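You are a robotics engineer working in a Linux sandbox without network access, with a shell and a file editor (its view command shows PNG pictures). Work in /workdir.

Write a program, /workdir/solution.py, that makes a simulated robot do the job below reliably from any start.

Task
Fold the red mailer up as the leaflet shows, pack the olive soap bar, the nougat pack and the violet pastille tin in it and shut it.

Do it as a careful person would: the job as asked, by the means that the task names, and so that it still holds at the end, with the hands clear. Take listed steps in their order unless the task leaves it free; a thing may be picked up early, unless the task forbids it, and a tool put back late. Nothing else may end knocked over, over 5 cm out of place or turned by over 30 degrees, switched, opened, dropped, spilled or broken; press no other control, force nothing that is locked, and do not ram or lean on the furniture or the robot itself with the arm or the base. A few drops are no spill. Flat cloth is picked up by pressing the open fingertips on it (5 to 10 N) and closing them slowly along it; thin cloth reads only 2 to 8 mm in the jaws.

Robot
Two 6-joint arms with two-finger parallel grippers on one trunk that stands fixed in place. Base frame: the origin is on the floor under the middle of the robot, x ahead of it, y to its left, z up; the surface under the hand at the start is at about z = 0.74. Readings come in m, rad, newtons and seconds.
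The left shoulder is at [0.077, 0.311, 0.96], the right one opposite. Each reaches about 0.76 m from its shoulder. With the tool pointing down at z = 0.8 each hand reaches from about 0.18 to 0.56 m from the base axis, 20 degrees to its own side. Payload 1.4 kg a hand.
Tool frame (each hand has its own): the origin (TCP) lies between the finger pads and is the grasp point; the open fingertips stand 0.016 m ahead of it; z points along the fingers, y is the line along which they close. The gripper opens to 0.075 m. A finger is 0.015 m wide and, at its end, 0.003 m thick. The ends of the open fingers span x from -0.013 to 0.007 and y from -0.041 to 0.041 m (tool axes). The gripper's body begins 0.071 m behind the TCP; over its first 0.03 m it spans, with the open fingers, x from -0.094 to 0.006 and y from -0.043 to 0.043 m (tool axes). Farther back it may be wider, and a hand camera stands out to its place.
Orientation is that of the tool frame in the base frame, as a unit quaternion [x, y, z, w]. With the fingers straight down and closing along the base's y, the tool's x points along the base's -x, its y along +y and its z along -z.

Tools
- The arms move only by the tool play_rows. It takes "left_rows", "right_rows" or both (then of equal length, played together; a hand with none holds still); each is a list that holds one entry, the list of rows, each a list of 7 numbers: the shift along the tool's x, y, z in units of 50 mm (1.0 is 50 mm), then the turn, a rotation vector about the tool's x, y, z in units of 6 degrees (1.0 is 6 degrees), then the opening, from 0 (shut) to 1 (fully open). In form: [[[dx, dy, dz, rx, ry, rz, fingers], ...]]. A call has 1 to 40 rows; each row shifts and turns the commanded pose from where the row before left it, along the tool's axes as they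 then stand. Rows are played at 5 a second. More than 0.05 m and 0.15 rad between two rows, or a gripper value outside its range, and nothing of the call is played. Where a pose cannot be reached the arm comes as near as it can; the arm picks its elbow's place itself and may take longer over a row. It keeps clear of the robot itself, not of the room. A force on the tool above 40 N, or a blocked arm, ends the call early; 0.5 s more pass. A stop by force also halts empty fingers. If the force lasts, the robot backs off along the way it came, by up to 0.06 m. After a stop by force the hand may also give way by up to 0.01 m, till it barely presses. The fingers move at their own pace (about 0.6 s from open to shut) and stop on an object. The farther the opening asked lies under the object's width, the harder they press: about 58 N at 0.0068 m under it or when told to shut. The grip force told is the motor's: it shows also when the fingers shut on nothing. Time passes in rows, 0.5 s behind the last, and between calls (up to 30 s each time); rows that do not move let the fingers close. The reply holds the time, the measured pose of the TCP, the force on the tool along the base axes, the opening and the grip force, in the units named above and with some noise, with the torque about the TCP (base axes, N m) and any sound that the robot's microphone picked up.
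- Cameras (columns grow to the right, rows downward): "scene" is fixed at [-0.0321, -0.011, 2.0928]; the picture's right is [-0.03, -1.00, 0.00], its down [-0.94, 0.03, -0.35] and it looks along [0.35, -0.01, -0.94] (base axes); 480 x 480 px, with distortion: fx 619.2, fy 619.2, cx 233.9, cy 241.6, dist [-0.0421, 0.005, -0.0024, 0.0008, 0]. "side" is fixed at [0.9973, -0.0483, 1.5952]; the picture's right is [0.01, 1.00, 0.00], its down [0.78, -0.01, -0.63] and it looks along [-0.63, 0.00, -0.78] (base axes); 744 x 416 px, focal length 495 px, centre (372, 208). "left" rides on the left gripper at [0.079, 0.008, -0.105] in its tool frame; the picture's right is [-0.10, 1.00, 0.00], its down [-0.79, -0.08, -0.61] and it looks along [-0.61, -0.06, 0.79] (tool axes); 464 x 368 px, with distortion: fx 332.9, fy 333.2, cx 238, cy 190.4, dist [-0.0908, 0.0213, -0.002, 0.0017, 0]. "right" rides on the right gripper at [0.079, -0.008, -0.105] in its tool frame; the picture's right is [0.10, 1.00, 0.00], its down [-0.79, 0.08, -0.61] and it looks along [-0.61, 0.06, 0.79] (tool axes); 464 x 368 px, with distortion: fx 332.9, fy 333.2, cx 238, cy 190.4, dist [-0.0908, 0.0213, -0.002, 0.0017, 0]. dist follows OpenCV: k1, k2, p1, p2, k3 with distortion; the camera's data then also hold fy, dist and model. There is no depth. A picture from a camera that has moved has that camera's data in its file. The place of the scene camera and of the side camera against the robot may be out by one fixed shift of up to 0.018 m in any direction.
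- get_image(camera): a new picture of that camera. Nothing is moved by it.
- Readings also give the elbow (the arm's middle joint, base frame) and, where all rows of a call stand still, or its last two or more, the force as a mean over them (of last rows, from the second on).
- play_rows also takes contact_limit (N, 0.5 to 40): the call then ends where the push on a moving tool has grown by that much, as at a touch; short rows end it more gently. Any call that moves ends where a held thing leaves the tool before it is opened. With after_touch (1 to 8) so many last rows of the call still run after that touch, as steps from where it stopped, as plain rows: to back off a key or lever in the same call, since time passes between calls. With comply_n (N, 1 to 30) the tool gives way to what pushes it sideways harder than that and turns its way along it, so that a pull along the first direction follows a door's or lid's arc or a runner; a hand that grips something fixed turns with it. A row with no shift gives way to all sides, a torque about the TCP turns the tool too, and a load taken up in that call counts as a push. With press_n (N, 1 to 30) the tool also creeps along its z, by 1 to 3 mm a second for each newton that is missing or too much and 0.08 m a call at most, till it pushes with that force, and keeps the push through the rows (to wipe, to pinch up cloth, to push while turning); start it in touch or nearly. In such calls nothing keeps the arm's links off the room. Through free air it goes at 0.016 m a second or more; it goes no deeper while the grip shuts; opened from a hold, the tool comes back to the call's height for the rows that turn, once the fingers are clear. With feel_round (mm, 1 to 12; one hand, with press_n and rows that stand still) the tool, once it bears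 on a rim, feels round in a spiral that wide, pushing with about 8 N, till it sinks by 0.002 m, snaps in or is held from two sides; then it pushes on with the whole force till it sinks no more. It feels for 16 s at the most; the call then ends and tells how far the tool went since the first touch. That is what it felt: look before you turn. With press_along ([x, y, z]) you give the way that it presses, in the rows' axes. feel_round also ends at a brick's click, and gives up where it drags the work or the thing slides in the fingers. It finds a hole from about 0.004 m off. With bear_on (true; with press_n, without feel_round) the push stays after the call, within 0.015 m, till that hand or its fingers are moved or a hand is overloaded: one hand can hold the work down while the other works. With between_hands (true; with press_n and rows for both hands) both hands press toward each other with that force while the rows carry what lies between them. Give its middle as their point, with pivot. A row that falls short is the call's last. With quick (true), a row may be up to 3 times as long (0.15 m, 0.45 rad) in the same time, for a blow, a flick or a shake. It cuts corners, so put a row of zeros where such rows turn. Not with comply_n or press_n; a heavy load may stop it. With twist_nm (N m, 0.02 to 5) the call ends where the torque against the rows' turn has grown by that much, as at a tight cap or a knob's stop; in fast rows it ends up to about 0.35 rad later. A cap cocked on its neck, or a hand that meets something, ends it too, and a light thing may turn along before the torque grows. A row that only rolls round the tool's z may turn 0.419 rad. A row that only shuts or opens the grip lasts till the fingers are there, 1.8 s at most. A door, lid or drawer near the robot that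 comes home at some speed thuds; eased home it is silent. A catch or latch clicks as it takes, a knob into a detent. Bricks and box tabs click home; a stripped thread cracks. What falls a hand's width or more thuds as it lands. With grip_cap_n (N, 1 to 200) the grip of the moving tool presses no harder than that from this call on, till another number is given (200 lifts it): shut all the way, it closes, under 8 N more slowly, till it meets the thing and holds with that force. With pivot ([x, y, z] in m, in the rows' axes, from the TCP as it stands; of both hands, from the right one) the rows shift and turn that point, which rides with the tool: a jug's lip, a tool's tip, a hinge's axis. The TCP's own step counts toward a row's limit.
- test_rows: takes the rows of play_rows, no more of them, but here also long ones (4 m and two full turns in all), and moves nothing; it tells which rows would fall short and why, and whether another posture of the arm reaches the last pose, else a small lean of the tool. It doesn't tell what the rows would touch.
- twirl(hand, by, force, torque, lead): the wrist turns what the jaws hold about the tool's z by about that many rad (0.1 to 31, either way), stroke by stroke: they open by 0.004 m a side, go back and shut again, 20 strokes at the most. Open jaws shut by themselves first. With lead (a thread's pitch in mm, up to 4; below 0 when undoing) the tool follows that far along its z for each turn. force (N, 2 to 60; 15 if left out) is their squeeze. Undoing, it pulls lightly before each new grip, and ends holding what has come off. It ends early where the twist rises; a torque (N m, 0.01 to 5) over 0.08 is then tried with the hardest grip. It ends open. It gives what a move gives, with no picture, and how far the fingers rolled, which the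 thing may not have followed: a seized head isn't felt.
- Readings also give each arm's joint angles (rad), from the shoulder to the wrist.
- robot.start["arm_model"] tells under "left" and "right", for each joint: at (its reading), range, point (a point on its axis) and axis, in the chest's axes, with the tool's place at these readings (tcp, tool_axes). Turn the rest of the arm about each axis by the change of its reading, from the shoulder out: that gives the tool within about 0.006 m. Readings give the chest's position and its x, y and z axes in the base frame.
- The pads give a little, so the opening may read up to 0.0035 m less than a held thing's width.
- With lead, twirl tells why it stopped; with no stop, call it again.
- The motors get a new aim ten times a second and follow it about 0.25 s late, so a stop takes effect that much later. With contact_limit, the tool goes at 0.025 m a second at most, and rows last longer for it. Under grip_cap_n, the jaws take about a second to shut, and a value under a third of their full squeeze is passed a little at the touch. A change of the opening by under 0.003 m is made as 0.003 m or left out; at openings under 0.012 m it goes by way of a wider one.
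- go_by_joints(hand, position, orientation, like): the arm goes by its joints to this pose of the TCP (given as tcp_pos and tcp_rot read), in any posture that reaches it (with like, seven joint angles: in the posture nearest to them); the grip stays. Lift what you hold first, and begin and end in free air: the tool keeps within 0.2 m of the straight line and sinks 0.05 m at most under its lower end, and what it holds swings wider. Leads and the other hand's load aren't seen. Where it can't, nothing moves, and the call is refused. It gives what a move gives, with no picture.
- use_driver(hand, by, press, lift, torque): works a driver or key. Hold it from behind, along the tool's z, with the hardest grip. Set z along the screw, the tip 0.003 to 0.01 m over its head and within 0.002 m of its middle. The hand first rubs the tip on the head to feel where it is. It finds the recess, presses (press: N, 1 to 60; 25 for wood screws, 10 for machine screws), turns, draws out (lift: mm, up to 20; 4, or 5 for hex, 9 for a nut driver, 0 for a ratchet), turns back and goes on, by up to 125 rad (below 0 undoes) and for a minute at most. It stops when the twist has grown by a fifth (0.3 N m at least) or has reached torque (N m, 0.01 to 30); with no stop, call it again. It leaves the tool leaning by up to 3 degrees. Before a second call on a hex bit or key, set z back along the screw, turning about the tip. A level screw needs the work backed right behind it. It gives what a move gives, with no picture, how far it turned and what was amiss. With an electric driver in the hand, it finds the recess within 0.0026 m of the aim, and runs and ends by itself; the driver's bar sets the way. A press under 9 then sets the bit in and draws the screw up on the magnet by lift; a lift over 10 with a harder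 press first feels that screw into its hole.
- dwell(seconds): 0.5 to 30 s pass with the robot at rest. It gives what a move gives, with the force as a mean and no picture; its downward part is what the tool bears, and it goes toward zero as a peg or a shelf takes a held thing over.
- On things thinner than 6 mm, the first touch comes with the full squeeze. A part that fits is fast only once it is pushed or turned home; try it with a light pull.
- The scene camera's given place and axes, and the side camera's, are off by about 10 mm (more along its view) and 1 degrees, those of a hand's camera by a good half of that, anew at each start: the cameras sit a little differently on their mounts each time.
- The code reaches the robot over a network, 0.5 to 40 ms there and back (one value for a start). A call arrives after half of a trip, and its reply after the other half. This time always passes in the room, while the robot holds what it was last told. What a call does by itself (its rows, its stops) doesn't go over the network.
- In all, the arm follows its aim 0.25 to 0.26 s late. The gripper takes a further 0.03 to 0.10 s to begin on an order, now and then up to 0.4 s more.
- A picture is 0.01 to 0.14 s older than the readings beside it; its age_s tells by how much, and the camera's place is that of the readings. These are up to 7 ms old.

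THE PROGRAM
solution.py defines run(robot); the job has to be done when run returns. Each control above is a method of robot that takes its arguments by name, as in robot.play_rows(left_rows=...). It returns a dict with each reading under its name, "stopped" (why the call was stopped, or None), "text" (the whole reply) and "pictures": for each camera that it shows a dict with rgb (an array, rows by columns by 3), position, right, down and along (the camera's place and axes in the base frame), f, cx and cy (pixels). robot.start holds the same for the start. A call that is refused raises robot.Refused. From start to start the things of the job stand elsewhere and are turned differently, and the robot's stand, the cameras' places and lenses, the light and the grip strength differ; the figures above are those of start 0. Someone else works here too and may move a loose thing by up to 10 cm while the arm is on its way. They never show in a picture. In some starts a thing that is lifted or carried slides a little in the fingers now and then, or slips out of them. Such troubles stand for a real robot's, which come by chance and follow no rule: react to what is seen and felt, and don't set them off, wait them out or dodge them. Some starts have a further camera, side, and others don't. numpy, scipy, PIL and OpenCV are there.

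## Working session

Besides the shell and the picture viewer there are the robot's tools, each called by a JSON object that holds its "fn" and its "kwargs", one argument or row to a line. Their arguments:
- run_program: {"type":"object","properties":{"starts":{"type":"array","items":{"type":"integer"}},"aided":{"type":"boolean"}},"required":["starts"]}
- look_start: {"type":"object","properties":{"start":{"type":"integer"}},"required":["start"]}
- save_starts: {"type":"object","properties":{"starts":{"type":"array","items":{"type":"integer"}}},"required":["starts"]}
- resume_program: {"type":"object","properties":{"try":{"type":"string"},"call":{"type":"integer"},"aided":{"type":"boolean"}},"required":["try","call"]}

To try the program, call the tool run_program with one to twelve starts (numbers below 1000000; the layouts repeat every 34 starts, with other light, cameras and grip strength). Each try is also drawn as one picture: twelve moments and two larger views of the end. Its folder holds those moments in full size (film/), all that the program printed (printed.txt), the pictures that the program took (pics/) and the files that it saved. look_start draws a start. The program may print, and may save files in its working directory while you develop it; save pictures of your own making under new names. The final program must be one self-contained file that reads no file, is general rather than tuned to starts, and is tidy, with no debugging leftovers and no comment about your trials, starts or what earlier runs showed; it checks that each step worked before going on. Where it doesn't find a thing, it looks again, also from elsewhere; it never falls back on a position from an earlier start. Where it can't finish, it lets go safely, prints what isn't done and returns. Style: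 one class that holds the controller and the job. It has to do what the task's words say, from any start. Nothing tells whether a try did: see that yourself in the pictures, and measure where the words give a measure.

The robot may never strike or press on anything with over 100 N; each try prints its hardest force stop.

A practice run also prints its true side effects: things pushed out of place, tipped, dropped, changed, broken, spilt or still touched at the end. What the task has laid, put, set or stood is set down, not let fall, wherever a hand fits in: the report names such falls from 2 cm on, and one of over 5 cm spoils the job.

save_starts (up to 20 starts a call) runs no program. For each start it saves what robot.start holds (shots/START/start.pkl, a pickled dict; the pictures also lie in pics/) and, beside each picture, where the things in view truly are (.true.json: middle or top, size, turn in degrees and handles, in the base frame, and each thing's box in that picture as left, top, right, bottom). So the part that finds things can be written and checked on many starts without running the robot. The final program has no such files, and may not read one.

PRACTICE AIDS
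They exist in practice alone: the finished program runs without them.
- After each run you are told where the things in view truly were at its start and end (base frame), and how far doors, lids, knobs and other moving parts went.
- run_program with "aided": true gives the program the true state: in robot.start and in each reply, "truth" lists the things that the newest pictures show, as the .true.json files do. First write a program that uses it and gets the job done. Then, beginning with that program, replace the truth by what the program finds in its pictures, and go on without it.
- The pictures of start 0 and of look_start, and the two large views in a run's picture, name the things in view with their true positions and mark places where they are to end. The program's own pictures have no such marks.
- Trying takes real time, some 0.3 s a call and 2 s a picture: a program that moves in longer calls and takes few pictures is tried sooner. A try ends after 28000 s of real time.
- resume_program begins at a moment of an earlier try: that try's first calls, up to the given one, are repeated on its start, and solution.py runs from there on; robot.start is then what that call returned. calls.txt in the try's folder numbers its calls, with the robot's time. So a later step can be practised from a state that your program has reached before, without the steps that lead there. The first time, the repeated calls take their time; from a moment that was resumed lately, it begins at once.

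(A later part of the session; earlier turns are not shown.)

{"fn": "run_program", "kwargs": {
  "starts": [0,10,21,22,23,24,25,26,27,29,30,31],
  "aided": true
}}

```text
start 0: the program ran to its end; ended at 1054 s after 491 calls; force stops 0; side effects: none; picture: runs/084_start0/film.png
truly, at the start (base frame, m): red mailer middle [0.36, -0.084, 0.741], turned -91.0 degrees; olive soap bar middle [0.614, 0.182, 0.748], turned 46.0 degrees; red mailer inside top [0.364, -0.084, 0.743], turned -91.0 degrees; nougat pack middle [0.548, -0.297, 0.748], turned -77.0 degrees; violet pastille tin middle [0.386, 0.202, 0.748], turned 157.0 degrees; red mailer right front ear middle [0.274, -0.196, 0.741], turned to -0.0 degrees (shut 90.0, open 0.0); red mailer front wall middle [0.275, -0.083, 0.741], turned to 0.0 degrees (shut 90.0, open 0.0); red mailer right outer wall middle [0.358, -0.209, 0.741], turned to -0.0 degrees (shut 90.0, open 0.0); red mailer right wall top middle [0.358, -0.244, 0.741], turned to 0.0 degrees (shut 90.0, open 0.0); red mailer right inner wall middle [0.357, -0.278, 0.741], turned to 0.0 degrees (shut 90.0, open 0.0); red mailer right back ear middle [0.443, -0.199, 0.741], turned to 0.0 degrees (shut 90.0, open 0.0); red mailer back wall middle [0.446, -0.085, 0.741], turned to -0.0 degrees (shut 90.0, open 0.0); red mailer left front ear middle [0.278, 0.031, 0.741], turned to -0.0 degrees (shut 90.0, open 0.0); red mailer left outer wall middle [0.362, 0.041, 0.741], turned to -0.0 degrees (shut 90.0, open 0.0); red mailer left wall top middle [0.363, 0.076, 0.741], turned to 0.0 degrees (shut 90.0, open 0.0); red mailer left back ear middle [0.446, 0.028, 0.741], turned to 0.0 degrees (shut 90.0, open 0.0)
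truly, at the end (base frame, m): small tower leg middle [0.299, -0.414, 0.766], turned -90.0 degrees; small tower leg middle [0.305, -0.483, 0.766], turned 90.0 degrees; tower arch middle [0.368, -0.435, 0.762], turned -90.0 degrees; small tower leg middle [0.299, -0.546, 0.766], turned 0.0 degrees; tower arch middle [0.368, -0.52, 0.762], turned -90.0 degrees; tower arch middle [0.42, -0.435, 0.762], turned -90.0 degrees; small tower leg middle [0.299, -0.603, 0.766], turned -90.0 degrees; tower arch middle [0.42, -0.52, 0.762], turned -90.0 degrees; large tower leg middle [0.497, -0.431, 0.773], turned 180.0 degrees; large tower leg middle [0.487, -0.517, 0.773], turned -90.0 degrees; narrow tower shaft middle [0.34, -0.66, 0.761], turned -90.0 degrees; large tower leg middle [0.57, -0.441, 0.773], turned 0.0 degrees; large tower leg middle [0.57, -0.517, 0.773], turned -90.0 degrees; tower base middle [0.5, -0.655, 0.747], turned -90.0 degrees; red mailer right wall top middle [0.4, -0.091, 0.804], turned to 92.8 degrees (shut 90.0, open 0.0); red mailer left wall top middle [0.377, 0.088, 0.804], turned to 93.0 degrees (shut 90.0, open 0.0)
truly, parts that move: red mailer right front ear turns from 90 (shut) to 0 (open) degrees: -0 at the start, -16.5 to 155 on the way, 89.5 at the end; red mailer front wall turns from 90 (shut) to 0 (open) degrees: 0 at the start, -4.5 to 144 on the way, 89.1 at the end; red mailer right outer wall turns from 90 (shut) to 0 (open) degrees: -0 at the start, -0 to 90.6 on the way, 89.6 at the end; red mailer right wall top turns from 90 (shut) to 0 (open) degrees: 0 at the start, 0 to 98.2 on the way, 92.8 at the end; red mailer right inner wall turns from 90 (shut) to 0 (open) degrees: 0 at the start, 0 to 111.4 on the way, 86.6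 at the end; red mailer right back ear turns from 90 (shut) to 0 (open) degrees: 0 at the start, -23.8 to 145.6 on the way, 89.5 at the end; red mailer back wall turns from 90 (shut) to 0 (open) degrees: -0 at the start, -0 to 146.3 on the way, 91.2 at the end; red mailer left front ear turns from 90 (shut) to 0 (open) degrees: -0 at the start, -16.5 to 154 on the way, 89.5 at the end
The mailer is folded, packed and shut.

start 10: the program ran to its end; ended at 213 s after 111 calls; force stops 0; side effects: none; picture: runs/084_start10/film.png
truly, at the start (base frame, m): red mailer middle [0.328, 0.044, 0.741], turned -86.0 degrees; olive soap bar middle [0.47, 0.3, 0.748], turned -91.0 degrees; red mailer inside top [0.332, 0.044, 0.743], turned -86.0 degrees; nougat pack middle [0.406, -0.271, 0.748], turned -111.0 degrees; violet pastille tin middle [0.466, 0.207, 0.748], turned -25.0 degrees; red mailer right wall top middle [0.338, -0.115, 0.741], turned to 0.0 degrees (shut 90.0, open 0.0); red mailer right outer wall middle [0.336, -0.081, 0.741], turned to -0.0 degrees (shut 90.0, open 0.0); red mailer left wall top middle [0.318, 0.204, 0.741], turned to 0.0 degrees (shut 90.0, open 0.0); red mailer left outer wall middle [0.321, 0.169, 0.741], turned to -0.0 degrees (shut 90.0, open 0.0); red mailer right inner wall middle [0.34, -0.15, 0.741], turned to 0.0 degrees (shut 90.0, open 0.0); red mailer left inner wall middle [0.316, 0.238, 0.741], turned to 0.0 degrees (shut 90.0, open 0.0); red mailer left back ear middle [0.405, 0.163, 0.741], turned to 0.0 degrees (shut 90.0, open 0.0); red mailer right front ear middle [0.251, -0.075, 0.741], turned to -0.0 degrees (shut 90.0, open 0.0); red mailer right back ear middle [0.419, -0.064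, 0.741], turned to 0.0 degrees (shut 90.0, open 0.0); red mailer left front ear middle [0.237, 0.153, 0.741], turned to -0.0 degrees (shut 90.0, open 0.0); red mailer left lid wing middle [0.491, 0.16, 0.741], turned to 0.0 degrees (shut 90.0, open 0.0)
truly, at the end (base frame, m): red mailer middle [0.328, 0.044, 0.741], turned -86.0 degrees; olive soap bar middle [0.47, 0.3, 0.748], turned -91.0 degrees; red mailer inside top [0.332, 0.044, 0.743], turned -86.0 degrees; nougat pack middle [0.406, -0.271, 0.748], turned -111.0 degrees; violet pastille tin middle [0.466, 0.207, 0.748], turned -25.0 degrees; red mailer right back ear middle [0.419, -0.064, 0.741], turned to 0.0 degrees (shut 90.0, open 0.0); red mailer right wall top middle [0.338, -0.115, 0.741], turned to 0.0 degrees (shut 90.0, open 0.0); red mailer right outer wall middle [0.336, -0.081, 0.741], turned to -0.0 degrees (shut 90.0, open 0.0); red mailer right inner wall middle [0.34, -0.15, 0.741], turned to 0.0 degrees (shut 90.0, open 0.0); red mailer right lid wing middle [0.504, -0.05, 0.741], turned to 0.0 degrees (shut 90.0, open 0.0); red mailer back wall middle [0.414, 0.049, 0.741], turned to -0.0 degrees (shut 90.0, open 0.0); red mailer right front ear middle [0.251, -0.075, 0.741], turned to -0.0 degrees (shut 90.0, open 0.0); red mailer lid middle [0.497, 0.055, 0.741], turned to -0.0 degrees (shut 90.0, open 0.0); red mailer tuck flap middle [0.577, 0.059, 0.741], turned to -0.0 degrees (shut 90.0, open 0.0); red mailer front wall middle [0.243, 0.039, 0.741], turned to 0.0 degrees (shut 90.0, open 0.0); large tower leg middle [0.447, -0.381, 0.773], turned 180.0 degrees
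truly, parts that move: red mailer right wall top turns from 90 (shut) to 0 (open) degrees: 0 at the start, 0 to 0 on the way, 0 at the end; red mailer right outer wall turns from 90 (shut) to 0 (open) degrees: -0 at the start, -0 to -0 on the way, -0 at the end; red mailer left wall top turns from 90 (shut) to 0 (open) degrees: 0 at the start, 0 to 0 on the way, 0 at the end; red mailer left outer wall turns from 90 (shut) to 0 (open) degrees: -0 at the start, -0 to -0 on the way, -0 at the end; red mailer right inner wall turns from 90 (shut) to 0 (open) degrees: 0 at the start, 0 to 0 on the way, 0 at the end; red mailer left inner wall turns from 90 (shut) to 0 (open) degrees: 0 at the start, 0 to 0 on the way, 0 at the end; red mailer left back ear turns from 90 (shut) to 0 (open) degrees: 0 at the start, 0 to 0 on the way, 0 at the end; red mailer right front ear turns from 90 (shut) to 0 (open) degrees: -0 at the start, -0 to -0 on the way, -0 at the end
While finding the soap bar: the soap bar is nowhere to be seen
While finding the soap bar: the soap bar is nowhere to be seen
While finding the soap bar: the soap bar is nowhere to be seen
While finding the soap bar: the soap bar is nowhere to be seen

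start 21: the program ran to its end; ended at 1173 s after 581 calls; force stops 0; side effects: none; picture: runs/084_start21/film.png
truly, at the start (base frame, m): red mailer middle [0.337, -0.103, 0.741], turned -102.0 degrees; olive soap bar middle [0.355, 0.174, 0.748], turned 2.0 degrees; red mailer inside top [0.341, -0.104, 0.743], turned -102.0 degrees; nougat pack middle [0.397, -0.376, 0.748], turned 177.0 degrees; violet pastille tin middle [0.27, 0.116, 0.748], turned 176.0 degrees; red mailer right outer wall middle [0.31, -0.225, 0.741], turned to -0.0 degrees (shut 90.0, open 0.0); red mailer right wall top middle [0.302, -0.259, 0.741], turned to 0.0 degrees (shut 90.0, open 0.0); red mailer right inner wall middle [0.295, -0.292, 0.741], turned to 0.0 degrees (shut 90.0, open 0.0); red mailer right back ear middle [0.394, -0.232, 0.741], turned to 0.0 degrees (shut 90.0, open 0.0); red mailer right front ear middle [0.23, -0.196, 0.741], turned to -0.0 degrees (shut 90.0, open 0.0); red mailer back wall middle [0.42, -0.121, 0.741], turned to -0.0 degrees (shut 90.0, open 0.0); red mailer right lid wing middle [0.48, -0.242, 0.741], turned to 0.0 degrees (shut 90.0, open 0.0); red mailer front wall middle [0.253, -0.084, 0.741], turned to 0.0 degrees (shut 90.0, open 0.0); red mailer left front ear middle [0.279, 0.026, 0.741], turned to -0.0 degrees (shut 90.0, open 0.0); red mailer left outer wall middle [0.364, 0.019, 0.741], turned to -0.0 degrees (shut 90.0, open 0.0); red mailer left wall top middle [0.371, 0.053, 0.741], turned to 0.0 degrees (shut 90.0, open 0.0)
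truly, at the end (base frame, m): small tower leg middle [0.249, -0.464, 0.766], turned -90.0 degrees; tower arch middle [0.318, -0.485, 0.762], turned -90.0 degrees; small tower leg middle [0.255, -0.533, 0.766], turned 90.0 degrees; tower arch middle [0.37, -0.485, 0.762], turned -90.0 degrees; tower arch middle [0.318, -0.57, 0.762], turned -90.0 degrees; small tower leg middle [0.249, -0.596, 0.766], turned 0.0 degrees; tower arch middle [0.37, -0.57, 0.762], turned -90.0 degrees; large tower leg middle [0.447, -0.481, 0.773], turned 180.0 degrees; small tower leg middle [0.249, -0.653, 0.766], turned -90.0 degrees; large tower leg middle [0.437, -0.567, 0.773], turned -90.0 degrees; large tower leg middle [0.52, -0.491, 0.773], turned 0.0 degrees; narrow tower shaft middle [0.29, -0.71, 0.761], turned -90.0 degrees; large tower leg middle [0.52, -0.567, 0.773], turned -90.0 degrees; red mailer right wall top middle [0.381, -0.123, 0.805], turned to 85.5 degrees (shut 90.0, open 0.0); red mailer right outer wall middle [0.382, -0.126, 0.773], turned to 89.6 degrees (shut 90.0, open 0.0); red mailer right inner wall middle [0.381, -0.119, 0.774], turned to 93.9 degrees (shut 90.0, open 0.0)
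truly, parts that move: red mailer right outer wall turns from 90 (shut) to 0 (open) degrees: -0 at the start, -0 to 90.6 on the way, 89.6 at the end; red mailer right wall top turns from 90 (shut) to 0 (open) degrees: 0 at the start, 0 to 87 on the way, 85.5 at the end; red mailer right inner wall turns from 90 (shut) to 0 (open) degrees: 0 at the start, 0 to 120.4 on the way, 93.9 at the end; red mailer right back ear turns from 90 (shut) to 0 (open) degrees: 0 at the start, -22 to 148.7 on the way, 89.5 at the end; red mailer right front ear turns from 90 (shut) to 0 (open) degrees: -0 at the start, -19.3 to 153.9 on the way, 89.5 at the end; red mailer back wall turns from 90 (shut) to 0 (open) degrees: -0 at the start, -0 to 145.7 on the way, 91 at the end; red mailer right lid wing turns from 90 (shut) to 0 (open) degrees: 0 at the start, 0 to 153.2 on the way, 91.6 at the end; red mailer front wall turns from 90 (shut) to 0 (open) degrees: 0 at the start, -3.7 to 145 on the way, 89.4 at the end
While moving the soap bar aside: stopped in row 1 (left hand): the held thing left the tool; the commanded pose is now the measured one
The mailer is folded, packed and shut.

start 22: the program ran to its end; ended at 880 s after 404 calls; force stops 0; side effects: gift soap on the floor; gift soap was dropped, not set down; olive soap bar was let fall 91 cm into its place; picture: runs/084_start22/film.png
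truly, at the start (base frame, m): red mailer middle [0.453, -0.053, 0.741], turned -99.0 degrees; olive soap bar middle [0.606, 0.215, 0.748], turned 137.0 degrees; red mailer inside top [0.457, -0.054, 0.743], turned -99.0 degrees; nougat pack middle [0.409, -0.336, 0.748], turned 78.0 degrees; violet pastille tin middle [0.418, 0.244, 0.748], turned -60.0 degrees; red mailer right front ear middle [0.352, -0.152, 0.741], turned to -0.0 degrees (shut 90.0, open 0.0); red mailer right outer wall middle [0.433, -0.177, 0.741], turned to -0.0 degrees (shut 90.0, open 0.0); red mailer right wall top middle [0.427, -0.211, 0.741], turned to 0.0 degrees (shut 90.0, open 0.0); red mailer right inner wall middle [0.422, -0.245, 0.741], turned to 0.0 degrees (shut 90.0, open 0.0); red mailer front wall middle [0.369, -0.04, 0.741], turned to 0.0 degrees (shut 90.0, open 0.0); red mailer right back ear middle [0.518, -0.179, 0.741], turned to 0.0 degrees (shut 90.0, open 0.0); red mailer back wall middle [0.537, -0.067, 0.741], turned to -0.0 degrees (shut 90.0, open 0.0); small tower leg middle [0.349, -0.414, 0.766], turned -90.0 degrees; red mailer right lid wing middle [0.604, -0.184, 0.741], turned to 0.0 degrees (shut 90.0, open 0.0); red mailer left front ear middle [0.388, 0.072, 0.741], turned to -0.0 degrees (shut 90.0, open 0.0); tower arch middle [0.418, -0.435, 0.762], turned -90.0 degrees
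truly, at the end (base frame, m): red mailer middle [0.408, -0.042, 0.741], turned -94.0 degrees; red mailer inside top [0.412, -0.042, 0.743], turned -94.0 degrees; nougat pack middle [0.409, -0.336, 0.748], turned 78.0 degrees; violet pastille tin middle [0.455, 0.268, 0.749], turned -69.0 degrees; red mailer right lid wing middle [0.455, -0.151, 0.857], turned to 1.4 degrees (shut 90.0, open 0.0); red mailer tuck flap middle [0.463, -0.046, 0.937], turned to 0.0 degrees (shut 90.0, open 0.0); red mailer lid middle [0.463, -0.046, 0.857], turned to 0.4 degrees (shut 90.0, open 0.0); red mailer right wall top middle [0.402, -0.132, 0.805], turned to 89.2 degrees (shut 90.0, open 0.0); red mailer right back ear middle [0.432, -0.134, 0.772], turned to 89.5 degrees (shut 90.0, open 0.0); red mailer right outer wall middle [0.402, -0.135, 0.773], turned to 89.6 degrees (shut 90.0, open 0.0); red mailer right inner wall middle [0.402, -0.128, 0.774], turned to 90.2 degrees (shut 90.0, open 0.0); red mailer back wall middle [0.462, -0.046, 0.773], turned to 89.4 degrees (shut 90.0, open 0.0); red mailer left lid wing middle [0.47, 0.059, 0.857], turned to 0.0 degrees (shut 90.0, open 0.0); red mailer front wall middle [0.354, -0.038, 0.773], turned to 89.8 degrees (shut 90.0, open 0.0); large tower leg middle [0.547, -0.431, 0.773], turned 180.0 degrees; tower arch middle [0.47, -0.435, 0.762], turned -90.0 degrees
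truly, parts that move: red mailer right front ear turns from 90 (shut) to 0 (open) degrees: -0 at the start, -20.6 to 155.4 on the way, 89.5 at the end; red mailer right outer wall turns from 90 (shut) to 0 (open) degrees: -0 at the start, -0 to 90.6 on the way, 89.6 at the end; red mailer right wall top turns from 90 (shut) to 0 (open) degrees: 0 at the start, 0 to 97.7 on the way, 89.2 at the end; red mailer right inner wall turns from 90 (shut) to 0 (open) degrees: 0 at the start, 0 to 113.4 on the way, 90.2 at the end; red mailer front wall turns from 90 (shut) to 0 (open) degrees: 0 at the start, -1.7 to 145.5 on the way, 89.8 at the end; red mailer right back ear turns from 90 (shut) to 0 (open) degrees: 0 at the start, -21 to 146.4 on the way, 89.5 at the end; red mailer back wall turns from 90 (shut) to 0 (open) degrees: -0 at the start, -0 to 145.3 on the way, 89.4 at the end; red mailer right lid wing turns from 90 (shut) to 0 (open) degrees: 0 at the start, 0 to 4.5 on the way, 1.4 at the end
While packing the soap bar: the soap bar is no longer where it was
While packing the soap bar: the soap bar is no longer where it was
While packing the soap bar: stopped in row 7 (left hand): the held thing left the tool; the commanded pose is now the measured one
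While packing the soap bar: the soap bar is nowhere to be seen

start 23: the program ran to its end; ended at 1152 s after 514 calls; force stops 0; side effects: none; picture: runs/084_start23/film.png
truly, at the start (base frame, m): red mailer middle [0.407, 0.075, 0.741], turned -98.0 degrees; olive soap bar middle [0.548, 0.302, 0.748], turned 24.0 degrees; red mailer inside top [0.411, 0.074, 0.743], turned -98.0 degrees; nougat pack middle [0.647, -0.179, 0.748], turned 29.0 degrees; violet pastille tin middle [0.343, 0.266, 0.748], turned -121.0 degrees; red mailer left front ear middle [0.339, 0.199, 0.741], turned to -0.0 degrees (shut 90.0, open 0.0); red mailer right front ear middle [0.309, -0.027, 0.741], turned to -0.0 degrees (shut 90.0, open 0.0); red mailer left outer wall middle [0.424, 0.199, 0.741], turned to -0.0 degrees (shut 90.0, open 0.0); red mailer left wall top middle [0.428, 0.233, 0.741], turned to 0.0 degrees (shut 90.0, open 0.0); red mailer left inner wall middle [0.433, 0.267, 0.741], turned to 0.0 degrees (shut 90.0, open 0.0); red mailer front wall middle [0.323, 0.086, 0.741], turned to 0.0 degrees (shut 90.0, open 0.0); red mailer right outer wall middle [0.391, -0.049, 0.741], turned to -0.0 degrees (shut 90.0, open 0.0); red mailer right wall top middle [0.387, -0.084, 0.741], turned to 0.0 degrees (shut 90.0, open 0.0); red mailer right inner wall middle [0.382, -0.118, 0.741], turned to 0.0 degrees (shut 90.0, open 0.0); red mailer left back ear middle [0.506, 0.177, 0.741], turned to 0.0 degrees (shut 90.0, open 0.0); red mailer back wall middle [0.492, 0.064, 0.741], turned to -0.0 degrees (shut 90.0, open 0.0)
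truly, at the end (base frame, m): red mailer middle [0.412, 0.05, 0.741], turned -78.0 degrees; small tower leg middle [0.349, -0.446, 0.766], turned 0.0 degrees; small tower leg middle [0.355, -0.383, 0.766], turned 90.0 degrees; small tower leg middle [0.349, -0.503, 0.766], turned -90.0 degrees; small tower leg middle [0.349, -0.314, 0.766], turned -90.0 degrees; tower arch middle [0.418, -0.42, 0.762], turned -90.0 degrees; narrow tower shaft middle [0.39, -0.56, 0.761], turned -90.0 degrees; tower arch middle [0.418, -0.335, 0.762], turned -90.0 degrees; tower arch middle [0.47, -0.42, 0.762], turned -90.0 degrees; tower arch middle [0.47, -0.335, 0.762], turned -90.0 degrees; large tower leg middle [0.537, -0.417, 0.773], turned -90.0 degrees; large tower leg middle [0.547, -0.331, 0.773], turned 180.0 degrees; tower base middle [0.55, -0.555, 0.747], turned -90.0 degrees; large tower leg middle [0.62, -0.417, 0.773], turned -90.0 degrees; large tower leg middle [0.62, -0.341, 0.773], turned 0.0 degrees
truly, parts that move: red mailer left front ear turns from 90 (shut) to 0 (open) degrees: -0 at the start, -21.1 to 155.9 on the way, 89.5 at the end; red mailer right front ear turns from 90 (shut) to 0 (open) degrees: -0 at the start, -21.1 to 151.6 on the way, 89.5 at the end; red mailer left outer wall turns from 90 (shut) to 0 (open) degrees: -0 at the start, -0 to 90.4 on the way, 89.6 at the end; red mailer left wall top turns from 90 (shut) to 0 (open) degrees: 0 at the start, -0.1 to 98.1 on the way, 93.3 at the end; red mailer left inner wall turns from 90 (shut) to 0 (open) degrees: 0 at the start, 0 to 119.1 on the way, 86.1 at the end; red mailer front wall turns from 90 (shut) to 0 (open) degrees: 0 at the start, -3.6 to 145.7 on the way, 89.4 at the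 end; red mailer right outer wall turns from 90 (shut) to 0 (open) degrees: -0 at the start, -0 to 90.6 on the way, 89.6 at the end; red mailer right wall top turns from 90 (shut) to 0 (open) degrees: 0 at the start, 0 to 98 on the way, 92.5 at the end
The mailer is folded, packed and shut.

start 24: the program ran to its end; ended at 1348 s after 633 calls; force stops 0; side effects: none; picture: runs/084_start24/film.png
truly, at the start (base frame, m): red mailer middle [0.379, -0.058, 0.741], turned -106.0 degrees; olive soap bar middle [0.322, 0.166, 0.748], turned -75.0 degrees; red mailer inside top [0.383, -0.059, 0.743], turned -106.0 degrees; nougat pack middle [0.516, -0.346, 0.748], turned 124.0 degrees; violet pastille tin middle [0.561, 0.143, 0.748], turned -77.0 degrees; red mailer left front ear middle [0.33, 0.074, 0.741], turned to -0.0 degrees (shut 90.0, open 0.0); red mailer right outer wall middle [0.344, -0.178, 0.741], turned to -0.0 degrees (shut 90.0, open 0.0); red mailer right wall top middle [0.335, -0.212, 0.741], turned to 0.0 degrees (shut 90.0, open 0.0); red mailer right back ear middle [0.428, -0.191, 0.741], turned to 0.0 degrees (shut 90.0, open 0.0); red mailer right front ear middle [0.267, -0.144, 0.741], turned to -0.0 degrees (shut 90.0, open 0.0); red mailer right inner wall middle [0.325, -0.245, 0.741], turned to 0.0 degrees (shut 90.0, open 0.0); red mailer left outer wall middle [0.414, 0.062, 0.741], turned to -0.0 degrees (shut 90.0, open 0.0); red mailer left wall top middle [0.423, 0.095, 0.741], turned to 0.0 degrees (shut 90.0, open 0.0); red mailer left inner wall middle [0.433, 0.128, 0.741], turned to 0.0 degrees (shut 90.0, open 0.0); red mailer back wall middle [0.461, -0.082, 0.741], turned to -0.0 degrees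 (shut 90.0, open 0.0); red mailer front wall middle [0.297, -0.034, 0.741], turned to 0.0 degrees (shut 90.0, open 0.0)
truly, at the end (base frame, m): small tower leg middle [0.249, -0.464, 0.766], turned -90.0 degrees; tower arch middle [0.318, -0.485, 0.762], turned -90.0 degrees; small tower leg middle [0.255, -0.533, 0.766], turned 90.0 degrees; tower arch middle [0.37, -0.485, 0.762], turned -90.0 degrees; tower arch middle [0.318, -0.57, 0.762], turned -90.0 degrees; small tower leg middle [0.249, -0.596, 0.766], turned 0.0 degrees; tower arch middle [0.37, -0.57, 0.762], turned -90.0 degrees; large tower leg middle [0.447, -0.481, 0.773], turned 180.0 degrees; small tower leg middle [0.249, -0.653, 0.766], turned -90.0 degrees; large tower leg middle [0.437, -0.567, 0.773], turned -90.0 degrees; large tower leg middle [0.52, -0.491, 0.773], turned 0.0 degrees; narrow tower shaft middle [0.29, -0.71, 0.761], turned -90.0 degrees; large tower leg middle [0.52, -0.567, 0.773], turned -90.0 degrees; red mailer right wall top middle [0.384, -0.122, 0.805], turned to 84.2 degrees (shut 90.0, open 0.0); red mailer right outer wall middle [0.385, -0.125, 0.773], turned to 89.6 degrees (shut 90.0, open 0.0); red mailer right inner wall middle [0.383, -0.118, 0.774], turned to 95.1 degrees (shut 90.0, open 0.0)
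truly, parts that move: red mailer left front ear turns from 90 (shut) to 0 (open) degrees: -0 at the start, -18.4 to 148.8 on the way, 89.5 at the end; red mailer right outer wall turns from 90 (shut) to 0 (open) degrees: -0 at the start, -0.1 to 90.7 on the way, 89.6 at the end; red mailer right wall top turns from 90 (shut) to 0 (open) degrees: 0 at the start, 0 to 86 on the way, 84.2 at the end; red mailer right back ear turns from 90 (shut) to 0 (open) degrees: 0 at the start, -23 to 147.4 on the way, 89.5 at the end; red mailer right front ear turns from 90 (shut) to 0 (open) degrees: -0 at the start, -18.4 to 156.2 on the way, 89.5 at the end; red mailer right inner wall turns from 90 (shut) to 0 (open) degrees: 0 at the start, 0 to 120.7 on the way, 95.1 at the end; red mailer left outer wall turns from 90 (shut) to 0 (open) degrees: -0 at the start, -0 to 90.4 on the way, 89.6 at the end; red mailer left wall top turns from 90 (shut) to 0 (open) degrees: 0 at the start, -0.1 to 98.1 on the way, 93 at the end
While locking the left wall: the left side panel does not stay up
While packing the soap bar: the soap bar is no longer where it was
The mailer is folded, packed and shut.

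start 25: the program ran to its end; ended at 1263 s after 579 calls; force stops 0; side effects: none; picture: runs/084_start25/film.png
truly, at the start (base frame, m): red mailer middle [0.389, -0.015, 0.741], turned -110.0 degrees; olive soap bar middle [0.464, 0.235, 0.748], turned -90.0 degrees; red mailer inside top [0.393, -0.016, 0.743], turned -110.0 degrees; nougat pack middle [0.555, -0.272, 0.748], turned -163.0 degrees; violet pastille tin middle [0.288, 0.199, 0.748], turned 40.0 degrees; red mailer right outer wall middle [0.347, -0.132, 0.741], turned to 0.0 degrees (shut 90.0, open 0.0); red mailer right front ear middle [0.271, -0.093, 0.741], turned to -0.0 degrees (shut 90.0, open 0.0); red mailer right wall top middle [0.335, -0.165, 0.741], turned to 0.0 degrees (shut 90.0, open 0.0); red mailer right inner wall middle [0.323, -0.197, 0.741], turned to 0.0 degrees (shut 90.0, open 0.0); red mailer front wall middle [0.309, 0.014, 0.741], turned to 0.0 degrees (shut 90.0, open 0.0); red mailer right back ear middle [0.43, -0.15, 0.741], turned to 0.0 degrees (shut 90.0, open 0.0); red mailer back wall middle [0.47, -0.044, 0.741], turned to -0.0 degrees (shut 90.0, open 0.0); red mailer left front ear middle [0.349, 0.121, 0.741], turned to -0.0 degrees (shut 90.0, open 0.0); red mailer right lid wing middle [0.513, -0.171, 0.741], turned to 0.0 degrees (shut 90.0, open 0.0); red mailer left outer wall middle [0.432, 0.103, 0.741], turned to 0.0 degrees (shut 90.0, open 0.0); red mailer left wall top middle [0.444, 0.136, 0.741], turned to 0.0 degrees (shut 90.0, open 0.0)
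truly, at the end (base frame, m): red mailer left wall top middle [0.366, 0.096, 0.804], turned to 93.0 degrees (shut 90.0, open 0.0); small tower leg middle [0.299, -0.546, 0.766], turned 0.0 degrees; small tower leg middle [0.305, -0.483, 0.766], turned 90.0 degrees; red mailer left outer wall middle [0.366, 0.099, 0.773], turned to 89.6 degrees (shut 90.0, open 0.0); small tower leg middle [0.299, -0.603, 0.766], turned -90.0 degrees; small tower leg middle [0.299, -0.414, 0.766], turned -90.0 degrees; red mailer left lid wing middle [0.368, 0.088, 0.781], turned to 89.0 degrees (shut 90.0, open 0.0); red mailer left inner wall middle [0.367, 0.092, 0.773], turned to 86.3 degrees (shut 90.0, open 0.0)
truly, parts that move: red mailer right outer wall turns from 90 (shut) to 0 (open) degrees: 0 at the start, 0 to 90.5 on the way, 89.6 at the end; red mailer right front ear turns from 90 (shut) to 0 (open) degrees: -0 at the start, -20.9 to 151.6 on the way, 89.5 at the end; red mailer right wall top turns from 90 (shut) to 0 (open) degrees: 0 at the start, 0 to 99.4 on the way, 92.7 at the end; red mailer right inner wall turns from 90 (shut) to 0 (open) degrees: 0 at the start, 0 to 116.4 on the way, 86.6 at the end; red mailer front wall turns from 90 (shut) to 0 (open) degrees: 0 at the start, -2.6 to 145.6 on the way, 89.2 at the end; red mailer right back ear turns from 90 (shut) to 0 (open) degrees: 0 at the start, -18.4 to 146.3 on the way, 89.5 at the end; red mailer back wall turns from 90 (shut) to 0 (open) degrees: -0 at the start, -0 to 144.3 on the way, 91.2 at the end; red mailer left front ear turns from 90 (shut) to 0 (open) degrees: -0 at the start, -20.9 to 155.3 on the way, 89.5 at the end
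The mailer is folded, packed and shut.

start 26: the program ran to its end; ended at 1228 s after 581 calls; force stops 0; side effects: none; picture: runs/084_start26/film.png
truly, at the start (base frame, m): red mailer middle [0.415, -0.055, 0.741], turned -105.0 degrees; olive soap bar middle [0.557, 0.144, 0.748], turned 166.0 degrees; red mailer inside top [0.419, -0.056, 0.743], turned -105.0 degrees; nougat pack middle [0.581, -0.272, 0.748], turned 112.0 degrees; violet pastille tin middle [0.353, 0.193, 0.748], turned 89.0 degrees; red mailer right front ear middle [0.304, -0.143, 0.741], turned to -0.0 degrees (shut 90.0, open 0.0); red mailer front wall middle [0.332, -0.033, 0.741], turned to 0.0 degrees (shut 90.0, open 0.0); red mailer left front ear middle [0.363, 0.077, 0.741], turned to -0.0 degrees (shut 90.0, open 0.0); red mailer right outer wall middle [0.383, -0.175, 0.741], turned to -0.0 degrees (shut 90.0, open 0.0); red mailer right wall top middle [0.374, -0.209, 0.741], turned to 0.0 degrees (shut 90.0, open 0.0); red mailer left inner wall middle [0.465, 0.133, 0.741], turned to 0.0 degrees (shut 90.0, open 0.0); red mailer left wall top middle [0.456, 0.1, 0.741], turned to 0.0 degrees (shut 90.0, open 0.0); red mailer right inner wall middle [0.365, -0.242, 0.741], turned to 0.0 degrees (shut 90.0, open 0.0); red mailer left outer wall middle [0.447, 0.066, 0.741], turned to -0.0 degrees (shut 90.0, open 0.0); red mailer right back ear middle [0.467, -0.186, 0.741], turned to 0.0 degrees (shut 90.0, open 0.0); red mailer back wall middle [0.498, -0.077, 0.741], turned to -0.0 degrees (shut 90.0, open 0.0)
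truly, at the end (base frame, m): red mailer middle [0.364, -0.027, 0.741], turned -82.0 degrees; small tower leg middle [0.299, -0.464, 0.766], turned -90.0 degrees; small tower leg middle [0.305, -0.533, 0.766], turned 90.0 degrees; small tower leg middle [0.299, -0.596, 0.766], turned 0.0 degrees; red mailer left wall top middle [0.35, 0.062, 0.805], turned to 82.2 degrees (shut 90.0, open 0.0); small tower leg middle [0.299, -0.653, 0.766], turned -90.0 degrees; red mailer left outer wall middle [0.35, 0.065, 0.773], turned to 89.6 degrees (shut 90.0, open 0.0); red mailer left inner wall middle [0.351, 0.058, 0.774], turned to 97.1 degrees (shut 90.0, open 0.0); red mailer left lid wing middle [0.353, 0.054, 0.779], turned to 90.3 degrees (shut 90.0, open 0.0)
truly, parts that move: red mailer right front ear turns from 90 (shut) to 0 (open) degrees: -0 at the start, -19.2 to 157 on the way, 89.5 at the end; red mailer front wall turns from 90 (shut) to 0 (open) degrees: 0 at the start, -2.1 to 144.9 on the way, 89.4 at the end; red mailer left front ear turns from 90 (shut) to 0 (open) degrees: -0 at the start, -19.2 to 151.1 on the way, 89.5 at the end; red mailer right outer wall turns from 90 (shut) to 0 (open) degrees: -0 at the start, -0 to 90.5 on the way, 89.6 at the end; red mailer right wall top turns from 90 (shut) to 0 (open) degrees: 0 at the start, 0 to 95.5 on the way, 92.8 at the end; red mailer left inner wall turns from 90 (shut) to 0 (open) degrees: 0 at the start, 0 to 117.4 on the way, 97.1 at the end; red mailer left wall top turns from 90 (shut) to 0 (open) degrees: 0 at the start, -0.1 to 98.3 on the way, 82.2 at the end; red mailer right inner wall turns from 90 (shut) to 0 (open) degrees: 0 at the start, 0 to 117.9 on the way, 86.5 at the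 end
While moving the nougat pack aside: the nougat pack is no longer where it was
While packing the nougat pack: stopped in row 6 (right hand): the held thing left the tool; the commanded pose is now the measured one
The mailer is folded, packed and shut.

start 27: the program ran to its end; ended at 1232 s after 557 calls; force stops 0; side effects: none; picture: runs/084_start27/film.png
truly, at the start (base frame, m): red mailer middle [0.456, 0.024, 0.741], turned -96.0 degrees; olive soap bar middle [0.694, 0.177, 0.748], turned 172.0 degrees; red mailer inside top [0.46, 0.024, 0.743], turned -96.0 degrees; nougat pack middle [0.677, -0.335, 0.748], turned 72.0 degrees; violet pastille tin middle [0.597, 0.211, 0.748], turned -90.0 degrees; red mailer right front ear middle [0.36, -0.08, 0.741], turned to -0.0 degrees (shut 90.0, open 0.0); red mailer right wall top middle [0.439, -0.135, 0.741], turned to 0.0 degrees (shut 90.0, open 0.0); red mailer right outer wall middle [0.442, -0.1, 0.741], turned to -0.0 degrees (shut 90.0, open 0.0); red mailer right inner wall middle [0.435, -0.169, 0.741], turned to 0.0 degrees (shut 90.0, open 0.0); red mailer front wall middle [0.371, 0.033, 0.741], turned to 0.0 degrees (shut 90.0, open 0.0); red mailer left front ear middle [0.385, 0.146, 0.741], turned to -0.0 degrees (shut 90.0, open 0.0); red mailer right back ear middle [0.527, -0.098, 0.741], turned to 0.0 degrees (shut 90.0, open 0.0); red mailer left outer wall middle [0.47, 0.148, 0.741], turned to -0.0 degrees (shut 90.0, open 0.0); red mailer left wall top middle [0.474, 0.183, 0.741], turned to 0.0 degrees (shut 90.0, open 0.0); red mailer left inner wall middle [0.477, 0.217, 0.741], turned to 0.0 degrees (shut 90.0, open 0.0); red mailer back wall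 middle [0.541, 0.015, 0.741], turned to -0.0 degrees (shut 90.0, open 0.0)
truly, at the end (base frame, m): red mailer middle [0.402, 0.015, 0.741], turned -81.0 degrees; red mailer left wall top middle [0.389, 0.104, 0.804], turned to 92.8 degrees (shut 90.0, open 0.0); red mailer left outer wall middle [0.388, 0.107, 0.773], turned to 89.6 degrees (shut 90.0, open 0.0); red mailer left inner wall middle [0.389, 0.1, 0.773], turned to 86.5 degrees (shut 90.0, open 0.0); red mailer left lid wing middle [0.39, 0.095, 0.781], turned to 92.2 degrees (shut 90.0, open 0.0)
truly, parts that move: red mailer right front ear turns from 90 (shut) to 0 (open) degrees: -0 at the start, -20.2 to 154.8 on the way, 89.5 at the end; red mailer right wall top turns from 90 (shut) to 0 (open) degrees: 0 at the start, -0.1 to 98 on the way, 92.7 at the end; red mailer right outer wall turns from 90 (shut) to 0 (open) degrees: -0 at the start, -2.1 to 90.7 on the way, 89.6 at the end; red mailer right inner wall turns from 90 (shut) to 0 (open) degrees: 0 at the start, 0 to 110.4 on the way, 86.7 at the end; red mailer front wall turns from 90 (shut) to 0 (open) degrees: 0 at the start, -2.3 to 145.3 on the way, 89.2 at the end; red mailer left front ear turns from 90 (shut) to 0 (open) degrees: -0 at the start, -20.2 to 156.6 on the way, 89.5 at the end; red mailer right back ear turns from 90 (shut) to 0 (open) degrees: 0 at the start, -25.3 to 147.3 on the way, 89.5 at the end; red mailer left outer wall turns from 90 (shut) to 0 (open) degrees: -0 at the start, -0 to 90.4 on the way, 89.6 at the end
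The mailer is folded, packed and shut.

start 29: the program ran to its end; ended at 1122 s after 520 calls; force stops 1, the hardest at 40 N; side effects: none; picture: runs/084_start29/film.png
truly, at the start (base frame, m): red mailer middle [0.373, 0.033, 0.741], turned 179.0 degrees; olive soap bar middle [0.452, 0.192, 0.748], turned -99.0 degrees; red mailer inside top [0.373, 0.029, 0.743], turned 179.0 degrees; nougat pack middle [0.363, -0.357, 0.748], turned -70.0 degrees; violet pastille tin middle [0.252, 0.229, 0.748], turned -59.0 degrees; red mailer right lid wing middle [0.266, -0.136, 0.741], turned to 0.0 degrees (shut 90.0, open 0.0); red mailer lid middle [0.371, -0.137, 0.741], turned to -0.0 degrees (shut 90.0, open 0.0); red mailer right back ear middle [0.258, -0.05, 0.741], turned to 0.0 degrees (shut 90.0, open 0.0); red mailer back wall middle [0.372, -0.053, 0.741], turned to -0.0 degrees (shut 90.0, open 0.0); red mailer tuck flap middle [0.37, -0.217, 0.741], turned to -0.0 degrees (shut 90.0, open 0.0); red mailer right front ear middle [0.261, 0.118, 0.741], turned to -0.0 degrees (shut 90.0, open 0.0); red mailer front wall middle [0.374, 0.118, 0.741], turned to 0.0 degrees (shut 90.0, open 0.0); red mailer left lid wing middle [0.476, -0.138, 0.741], turned to 0.0 degrees (shut 90.0, open 0.0); red mailer right outer wall middle [0.248, 0.034, 0.741], turned to -0.0 degrees (shut 90.0, open 0.0); red mailer right wall top middle [0.213, 0.035, 0.741], turned to -0.0 degrees (shut 90.0, open 0.0); red mailer left back ear middle [0.486, -0.053, 0.741], turned to 0.0 degrees (shut 90.0, open 0.0)
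truly, at the end (base frame, m): red mailer middle [0.401, -0.028, 0.741], turned -82.0 degrees; small tower leg middle [0.249, -0.464, 0.766], turned -90.0 degrees; small tower leg middle [0.255, -0.533, 0.766], turned 90.0 degrees; small tower leg middle [0.249, -0.596, 0.766], turned 0.0 degrees; small tower leg middle [0.249, -0.653, 0.766], turned -90.0 degrees; tower arch middle [0.318, -0.485, 0.762], turned -90.0 degrees; tower arch middle [0.318, -0.57, 0.762], turned -90.0 degrees; red mailer left wall top middle [0.388, 0.061, 0.804], turned to 93.6 degrees (shut 90.0, open 0.0); narrow tower shaft middle [0.29, -0.71, 0.761], turned -90.0 degrees
truly, parts that move: red mailer right lid wing turns from 90 (shut) to 0 (open) degrees: 0 at the start, 0 to 155.1 on the way, 94.5 at the end; red mailer lid turns from 90 (shut) to 0 (open) degrees: -0 at the start, -3.9 to 90.4 on the way, 89.4 at the end; red mailer right back ear turns from 90 (shut) to 0 (open) degrees: 0 at the start, -21.5 to 153.4 on the way, 89.5 at the end; red mailer back wall turns from 90 (shut) to 0 (open) degrees: -0 at the start, -0 to 145.5 on the way, 91.2 at the end; red mailer tuck flap turns from 90 (shut) to 0 (open) degrees: -0 at the start, -0.1 to 128.7 on the way, 90.2 at the end; red mailer right front ear turns from 90 (shut) to 0 (open) degrees: -0 at the start, -16.5 to 153.3 on the way, 89.5 at the end; red mailer front wall turns from 90 (shut) to 0 (open) degrees: 0 at the start, -3.4 to 144 on the way, 89.1 at the end; red mailer left lid wing turns from 90 (shut) to 0 (open) degrees: 0 at the start, 0 to 150.5 on the way, 89.8 at the end
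While locking the right wall: stopped in row 7 (right hand): the force on the tool passed its limit at 40 N (the readings are from after the stop); the commanded pose is now the measured one
While packing the pastille tin: stopped in row 7 (left hand): the held thing left the tool; the commanded pose is now the measured one
The mailer is folded, packed and shut.

start 30: the program ran to its end; ended at 1231 s after 562 calls; force stops 0; side effects: none; picture: runs/084_start30/film.png
truly, at the start (base frame, m): red mailer middle [0.401, -0.076, 0.741], turned -97.0 degrees; olive soap bar middle [0.338, 0.173, 0.748], turned -125.0 degrees; red mailer inside top [0.405, -0.076, 0.743], turned -97.0 degrees; nougat pack middle [0.353, -0.39, 0.748], turned -42.0 degrees; violet pastille tin middle [0.603, 0.129, 0.748], turned -110.0 degrees; red mailer right front ear middle [0.304, -0.179, 0.741], turned to -0.0 degrees (shut 90.0, open 0.0); red mailer right outer wall middle [0.387, -0.2, 0.741], turned to -0.0 degrees (shut 90.0, open 0.0); red mailer right wall top middle [0.383, -0.234, 0.741], turned to 0.0 degrees (shut 90.0, open 0.0); red mailer right inner wall middle [0.379, -0.268, 0.741], turned to 0.0 degrees (shut 90.0, open 0.0); red mailer right back ear middle [0.472, -0.198, 0.741], turned to 0.0 degrees (shut 90.0, open 0.0); red mailer front wall middle [0.317, -0.066, 0.741], turned to 0.0 degrees (shut 90.0, open 0.0); red mailer back wall middle [0.486, -0.086, 0.741], turned to -0.0 degrees (shut 90.0, open 0.0); red mailer right lid wing middle [0.557, -0.2, 0.741], turned to 0.0 degrees (shut 90.0, open 0.0); small tower leg middle [0.349, -0.464, 0.766], turned -90.0 degrees; red mailer left front ear middle [0.331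, 0.047, 0.741], turned to -0.0 degrees (shut 90.0, open 0.0); red mailer lid middle [0.57, -0.095, 0.741], turned to -0.0 degrees (shut 90.0, open 0.0)
truly, at the end (base frame, m): small tower leg middle [0.349, -0.464, 0.766], turned -90.0 degrees; small tower leg middle [0.355, -0.533, 0.766], turned 90.0 degrees; tower arch middle [0.418, -0.485, 0.762], turned -90.0 degrees; small tower leg middle [0.349, -0.596, 0.766], turned 0.0 degrees; tower arch middle [0.418, -0.57, 0.762], turned -90.0 degrees; tower arch middle [0.47, -0.485, 0.762], turned -90.0 degrees; small tower leg middle [0.349, -0.653, 0.766], turned -90.0 degrees; tower arch middle [0.47, -0.57, 0.762], turned -90.0 degrees; large tower leg middle [0.547, -0.481, 0.773], turned 180.0 degrees; narrow tower shaft middle [0.39, -0.71, 0.761], turned -90.0 degrees; large tower leg middle [0.537, -0.567, 0.773], turned -90.0 degrees; red mailer right wall top middle [0.388, -0.12, 0.804], turned to 92.6 degrees (shut 90.0, open 0.0); red mailer right outer wall middle [0.389, -0.124, 0.773], turned to 89.6 degrees (shut 90.0, open 0.0); red mailer right inner wall middle [0.387, -0.116, 0.773], turned to 86.7 degrees (shut 90.0, open 0.0); large tower leg middle [0.62, -0.491, 0.773], turned 0.0 degrees; large tower leg middle [0.62, -0.567, 0.773], turned -90.0 degrees
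truly, parts that move: red mailer right front ear turns from 90 (shut) to 0 (open) degrees: -0 at the start, -16.7 to 153.3 on the way, 89.5 at the end; red mailer right outer wall turns from 90 (shut) to 0 (open) degrees: -0 at the start, -0 to 90.5 on the way, 89.6 at the end; red mailer right wall top turns from 90 (shut) to 0 (open) degrees: 0 at the start, 0 to 97.8 on the way, 92.6 at the end; red mailer right inner wall turns from 90 (shut) to 0 (open) degrees: 0 at the start, 0 to 115.3 on the way, 86.7 at the end; red mailer right back ear turns from 90 (shut) to 0 (open) degrees: 0 at the start, -21.4 to 144.6 on the way, 89.5 at the end; red mailer front wall turns from 90 (shut) to 0 (open) degrees: 0 at the start, -4 to 144 on the way, 89.4 at the end; red mailer back wall turns from 90 (shut) to 0 (open) degrees: -0 at the start, -0 to 145.4 on the way, 91 at the end; red mailer right lid wing turns from 90 (shut) to 0 (open) degrees: 0 at the start, 0 to 151 on the way, 90.2 at the end
The mailer is folded, packed and shut.

start 31: the program ran to its end; ended at 1252 s after 589 calls; force stops 0; side effects: none; picture: runs/084_start31/film.png
truly, at the start (base frame, m): red mailer middle [0.433, 0.068, 0.741], turned -130.0 degrees; olive soap bar middle [0.459, 0.294, 0.748], turned 123.0 degrees; red mailer inside top [0.436, 0.065, 0.743], turned -130.0 degrees; nougat pack middle [0.449, -0.25, 0.748], turned 5.0 degrees; violet pastille tin middle [0.273, 0.234, 0.748], turned 45.0 degrees; red mailer right inner wall middle [0.309, -0.081, 0.741], turned to 0.0 degrees (shut 90.0, open 0.0); red mailer right wall top middle [0.33, -0.055, 0.741], turned to 0.0 degrees (shut 90.0, open 0.0); red mailer right outer wall middle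 [0.353, -0.028, 0.741], turned to -0.0 degrees (shut 90.0, open 0.0); red mailer right front ear middle [0.295, 0.034, 0.741], turned to -0.0 degrees (shut 90.0, open 0.0); red mailer right back ear middle [0.425, -0.073, 0.741], turned to 0.0 degrees (shut 90.0, open 0.0); red mailer front wall middle [0.367, 0.122, 0.741], turned to 0.0 degrees (shut 90.0, open 0.0); red mailer left front ear middle [0.441, 0.209, 0.741], turned to -0.0 degrees (shut 90.0, open 0.0); red mailer back wall middle [0.498, 0.013, 0.741], turned to -0.0 degrees (shut 90.0, open 0.0); red mailer right lid wing middle [0.496, -0.121, 0.741], turned to 0.0 degrees (shut 90.0, open 0.0); red mailer left outer wall middle [0.513, 0.164, 0.741], turned to -0.0 degrees (shut 90.0, open 0.0); red mailer left wall top middle [0.535, 0.191, 0.741], turned to 0.0 degrees (shut 90.0, open 0.0)
truly, at the end (base frame, m): small tower leg middle [0.249, -0.496, 0.766], turned 0.0 degrees; small tower leg middle [0.249, -0.553, 0.766], turned -90.0 degrees; red mailer left wall top middle [0.368, 0.126, 0.804], turned to 92.8 degrees (shut 90.0, open 0.0); small tower leg middle [0.255, -0.433, 0.766], turned 90.0 degrees; red mailer left outer wall middle [0.367, 0.129, 0.773], turned to 89.6 degrees (shut 90.0, open 0.0); small tower leg middle [0.249, -0.364, 0.766], turned -90.0 degrees; red mailer left inner wall middle [0.369, 0.122, 0.773], turned to 86.6 degrees (shut 90.0, open 0.0); red mailer left lid wing middle [0.371, 0.119, 0.779], turned to 89.9 degrees (shut 90.0, open 0.0); narrow tower shaft middle [0.29, -0.61, 0.761], turned -90.0 degrees; tower arch middle [0.318, -0.47, 0.762], turned -90.0 degrees; tower arch middle [0.318, -0.385, 0.762], turned -90.0 degrees
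truly, parts that move: red mailer right inner wall turns from 90 (shut) to 0 (open) degrees: 0 at the start, -0.1 to 120.3 on the way, 91.4 at the end; red mailer right wall top turns from 90 (shut) to 0 (open) degrees: 0 at the start, 0 to 89.2 on the way, 88 at the end; red mailer right outer wall turns from 90 (shut) to 0 (open) degrees: -0 at the start, -0 to 90.5 on the way, 89.6 at the end; red mailer right front ear turns from 90 (shut) to 0 (open) degrees: -0 at the start, -21 to 151.5 on the way, 89.5 at the end; red mailer right back ear turns from 90 (shut) to 0 (open) degrees: 0 at the start, -21 to 150.4 on the way, 89.5 at the end; red mailer front wall turns from 90 (shut) to 0 (open) degrees: 0 at the start, -3 to 145.6 on the way, 89.4 at the end; red mailer left front ear turns from 90 (shut) to 0 (open) degrees: -0 at the start, -21 to 154.6 on the way, 89.5 at the end; red mailer back wall turns from 90 (shut) to 0 (open) degrees: -0 at the start, -0 to 145.3 on the way, 91 at the end
The mailer is folded, packed and shut.
```

```bash
cd /workdir; cat dev/ends.py | head -30; python3 dev/ends.py 084; for s in 0 21 23 24 25 26 27 29 30 31; do echo $s $(grep -h "gape" runs/084_start$s/log.txt | cut -d' ' -f3 | tr '\n' ' ') $(grep "= B" runs/084_start$s/log.txt | tail -1 | cut -c1-120); done
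```

```text
# ends.py RUN [starts] : last scene+side pictures of each start, cropped round the mailer
import sys,glob,os,cv2,numpy as np,pickle
run=sys.argv[1]; want=sys.argv[2].split(',') if len(sys.argv)>2 and sys.argv[2]!='.' else None
tiles=[]
for d in sorted(glob.glob(f'/workdir/runs/{run}_*')):
    n=d.split('start')[-1]
    if want and n not in want: continue
    col=[]
    for cam,h in (('scene',60),('side',75)):
        fs=sorted(glob.glob(d+f'/pics/*_{cam}.png'),key=lambda f:int(os.path.basename(f).split('_')[0]))
        if not fs: col.append(np.zeros((240,240,3),'u1')); continue
        im=cv2.imread(fs[-1]); f=im.astype('f')+4
        red=(np.log(f[...,2]/f[...,1])>.7)&(f[...,2]>50)
        k,lab,st,cen=cv2.connectedComponentsWithStats(cv2.morphologyEx(red.astype('u1'),cv2.MORPH_CLOSE,np.ones((9,9))))
        i=1+st[1:,4].argmax(); x,y=cen[i].astype(int)
        p=cv2.copyMakeBorder(im,h,h,h,h,0)[y:y+2*h,x:x+2*h]
        col.append(cv2.resize(p,(240,240),interpolation=cv2.INTER_CUBIC))
    t=np.vstack(col); cv2.putText(t,n,(3,16),0,.6,(0,255,255),2); tiles.append(t)
while len(tiles)>6 and len(tiles)%6: tiles.append(np.zeros_like(tiles[0]))
cv2.imwrite('/workdir/tmp/m.png',np.vstack([np.hstack(tiles[i:i+6]) for i in range(0,len(tiles),6)]))
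0 0 1 #489 = B(384 -1 7) back=91 lid=89 flap=90/97 LW=89/102 RW=91/107
21 0 0 #579 = B(361 -36 12) d(-17 -1 4) back=91 lid=91 flap=88 LW=90/101 RW=92/110
23 0 0 #512 = B(410 49 12) back=91 lid=92 flap=88/95 RW=91/105
24 0 0 #631 = B(363 -33 12) d(-15 4 4) back=91 lid=92 flap=88/95 RW=91/100
25 0 0 #577 = B(374 8 7) d(-5 2 1) lid=89/95 flap=90 LW=89/100 RW=90/130
26 0 0 #579 = B(361 -26 9) d(-2 6 2) lid=92 flap=88/105 LW=90/105 RW=92/125
27 0 1 #555 = B(400 13 9) d(-5 4 2) lid=90/95 flap=90/95 RW=92/135
29 0 0 #519 = B(397 -26 9) d(14 0 1) back=91 lid=89 flap=90/103 LW=90/105 RW=94/106
30 0 0 #560 = B(371 -32 10) d(-5 5 0) back=91 lid=91/95 flap=88/95 LW=89/110
31 0 0 #587 = B(386 41 13) d(-11 4 2) e(-1 3 -0) lid=92 flap=88/130 LW=90/105
```

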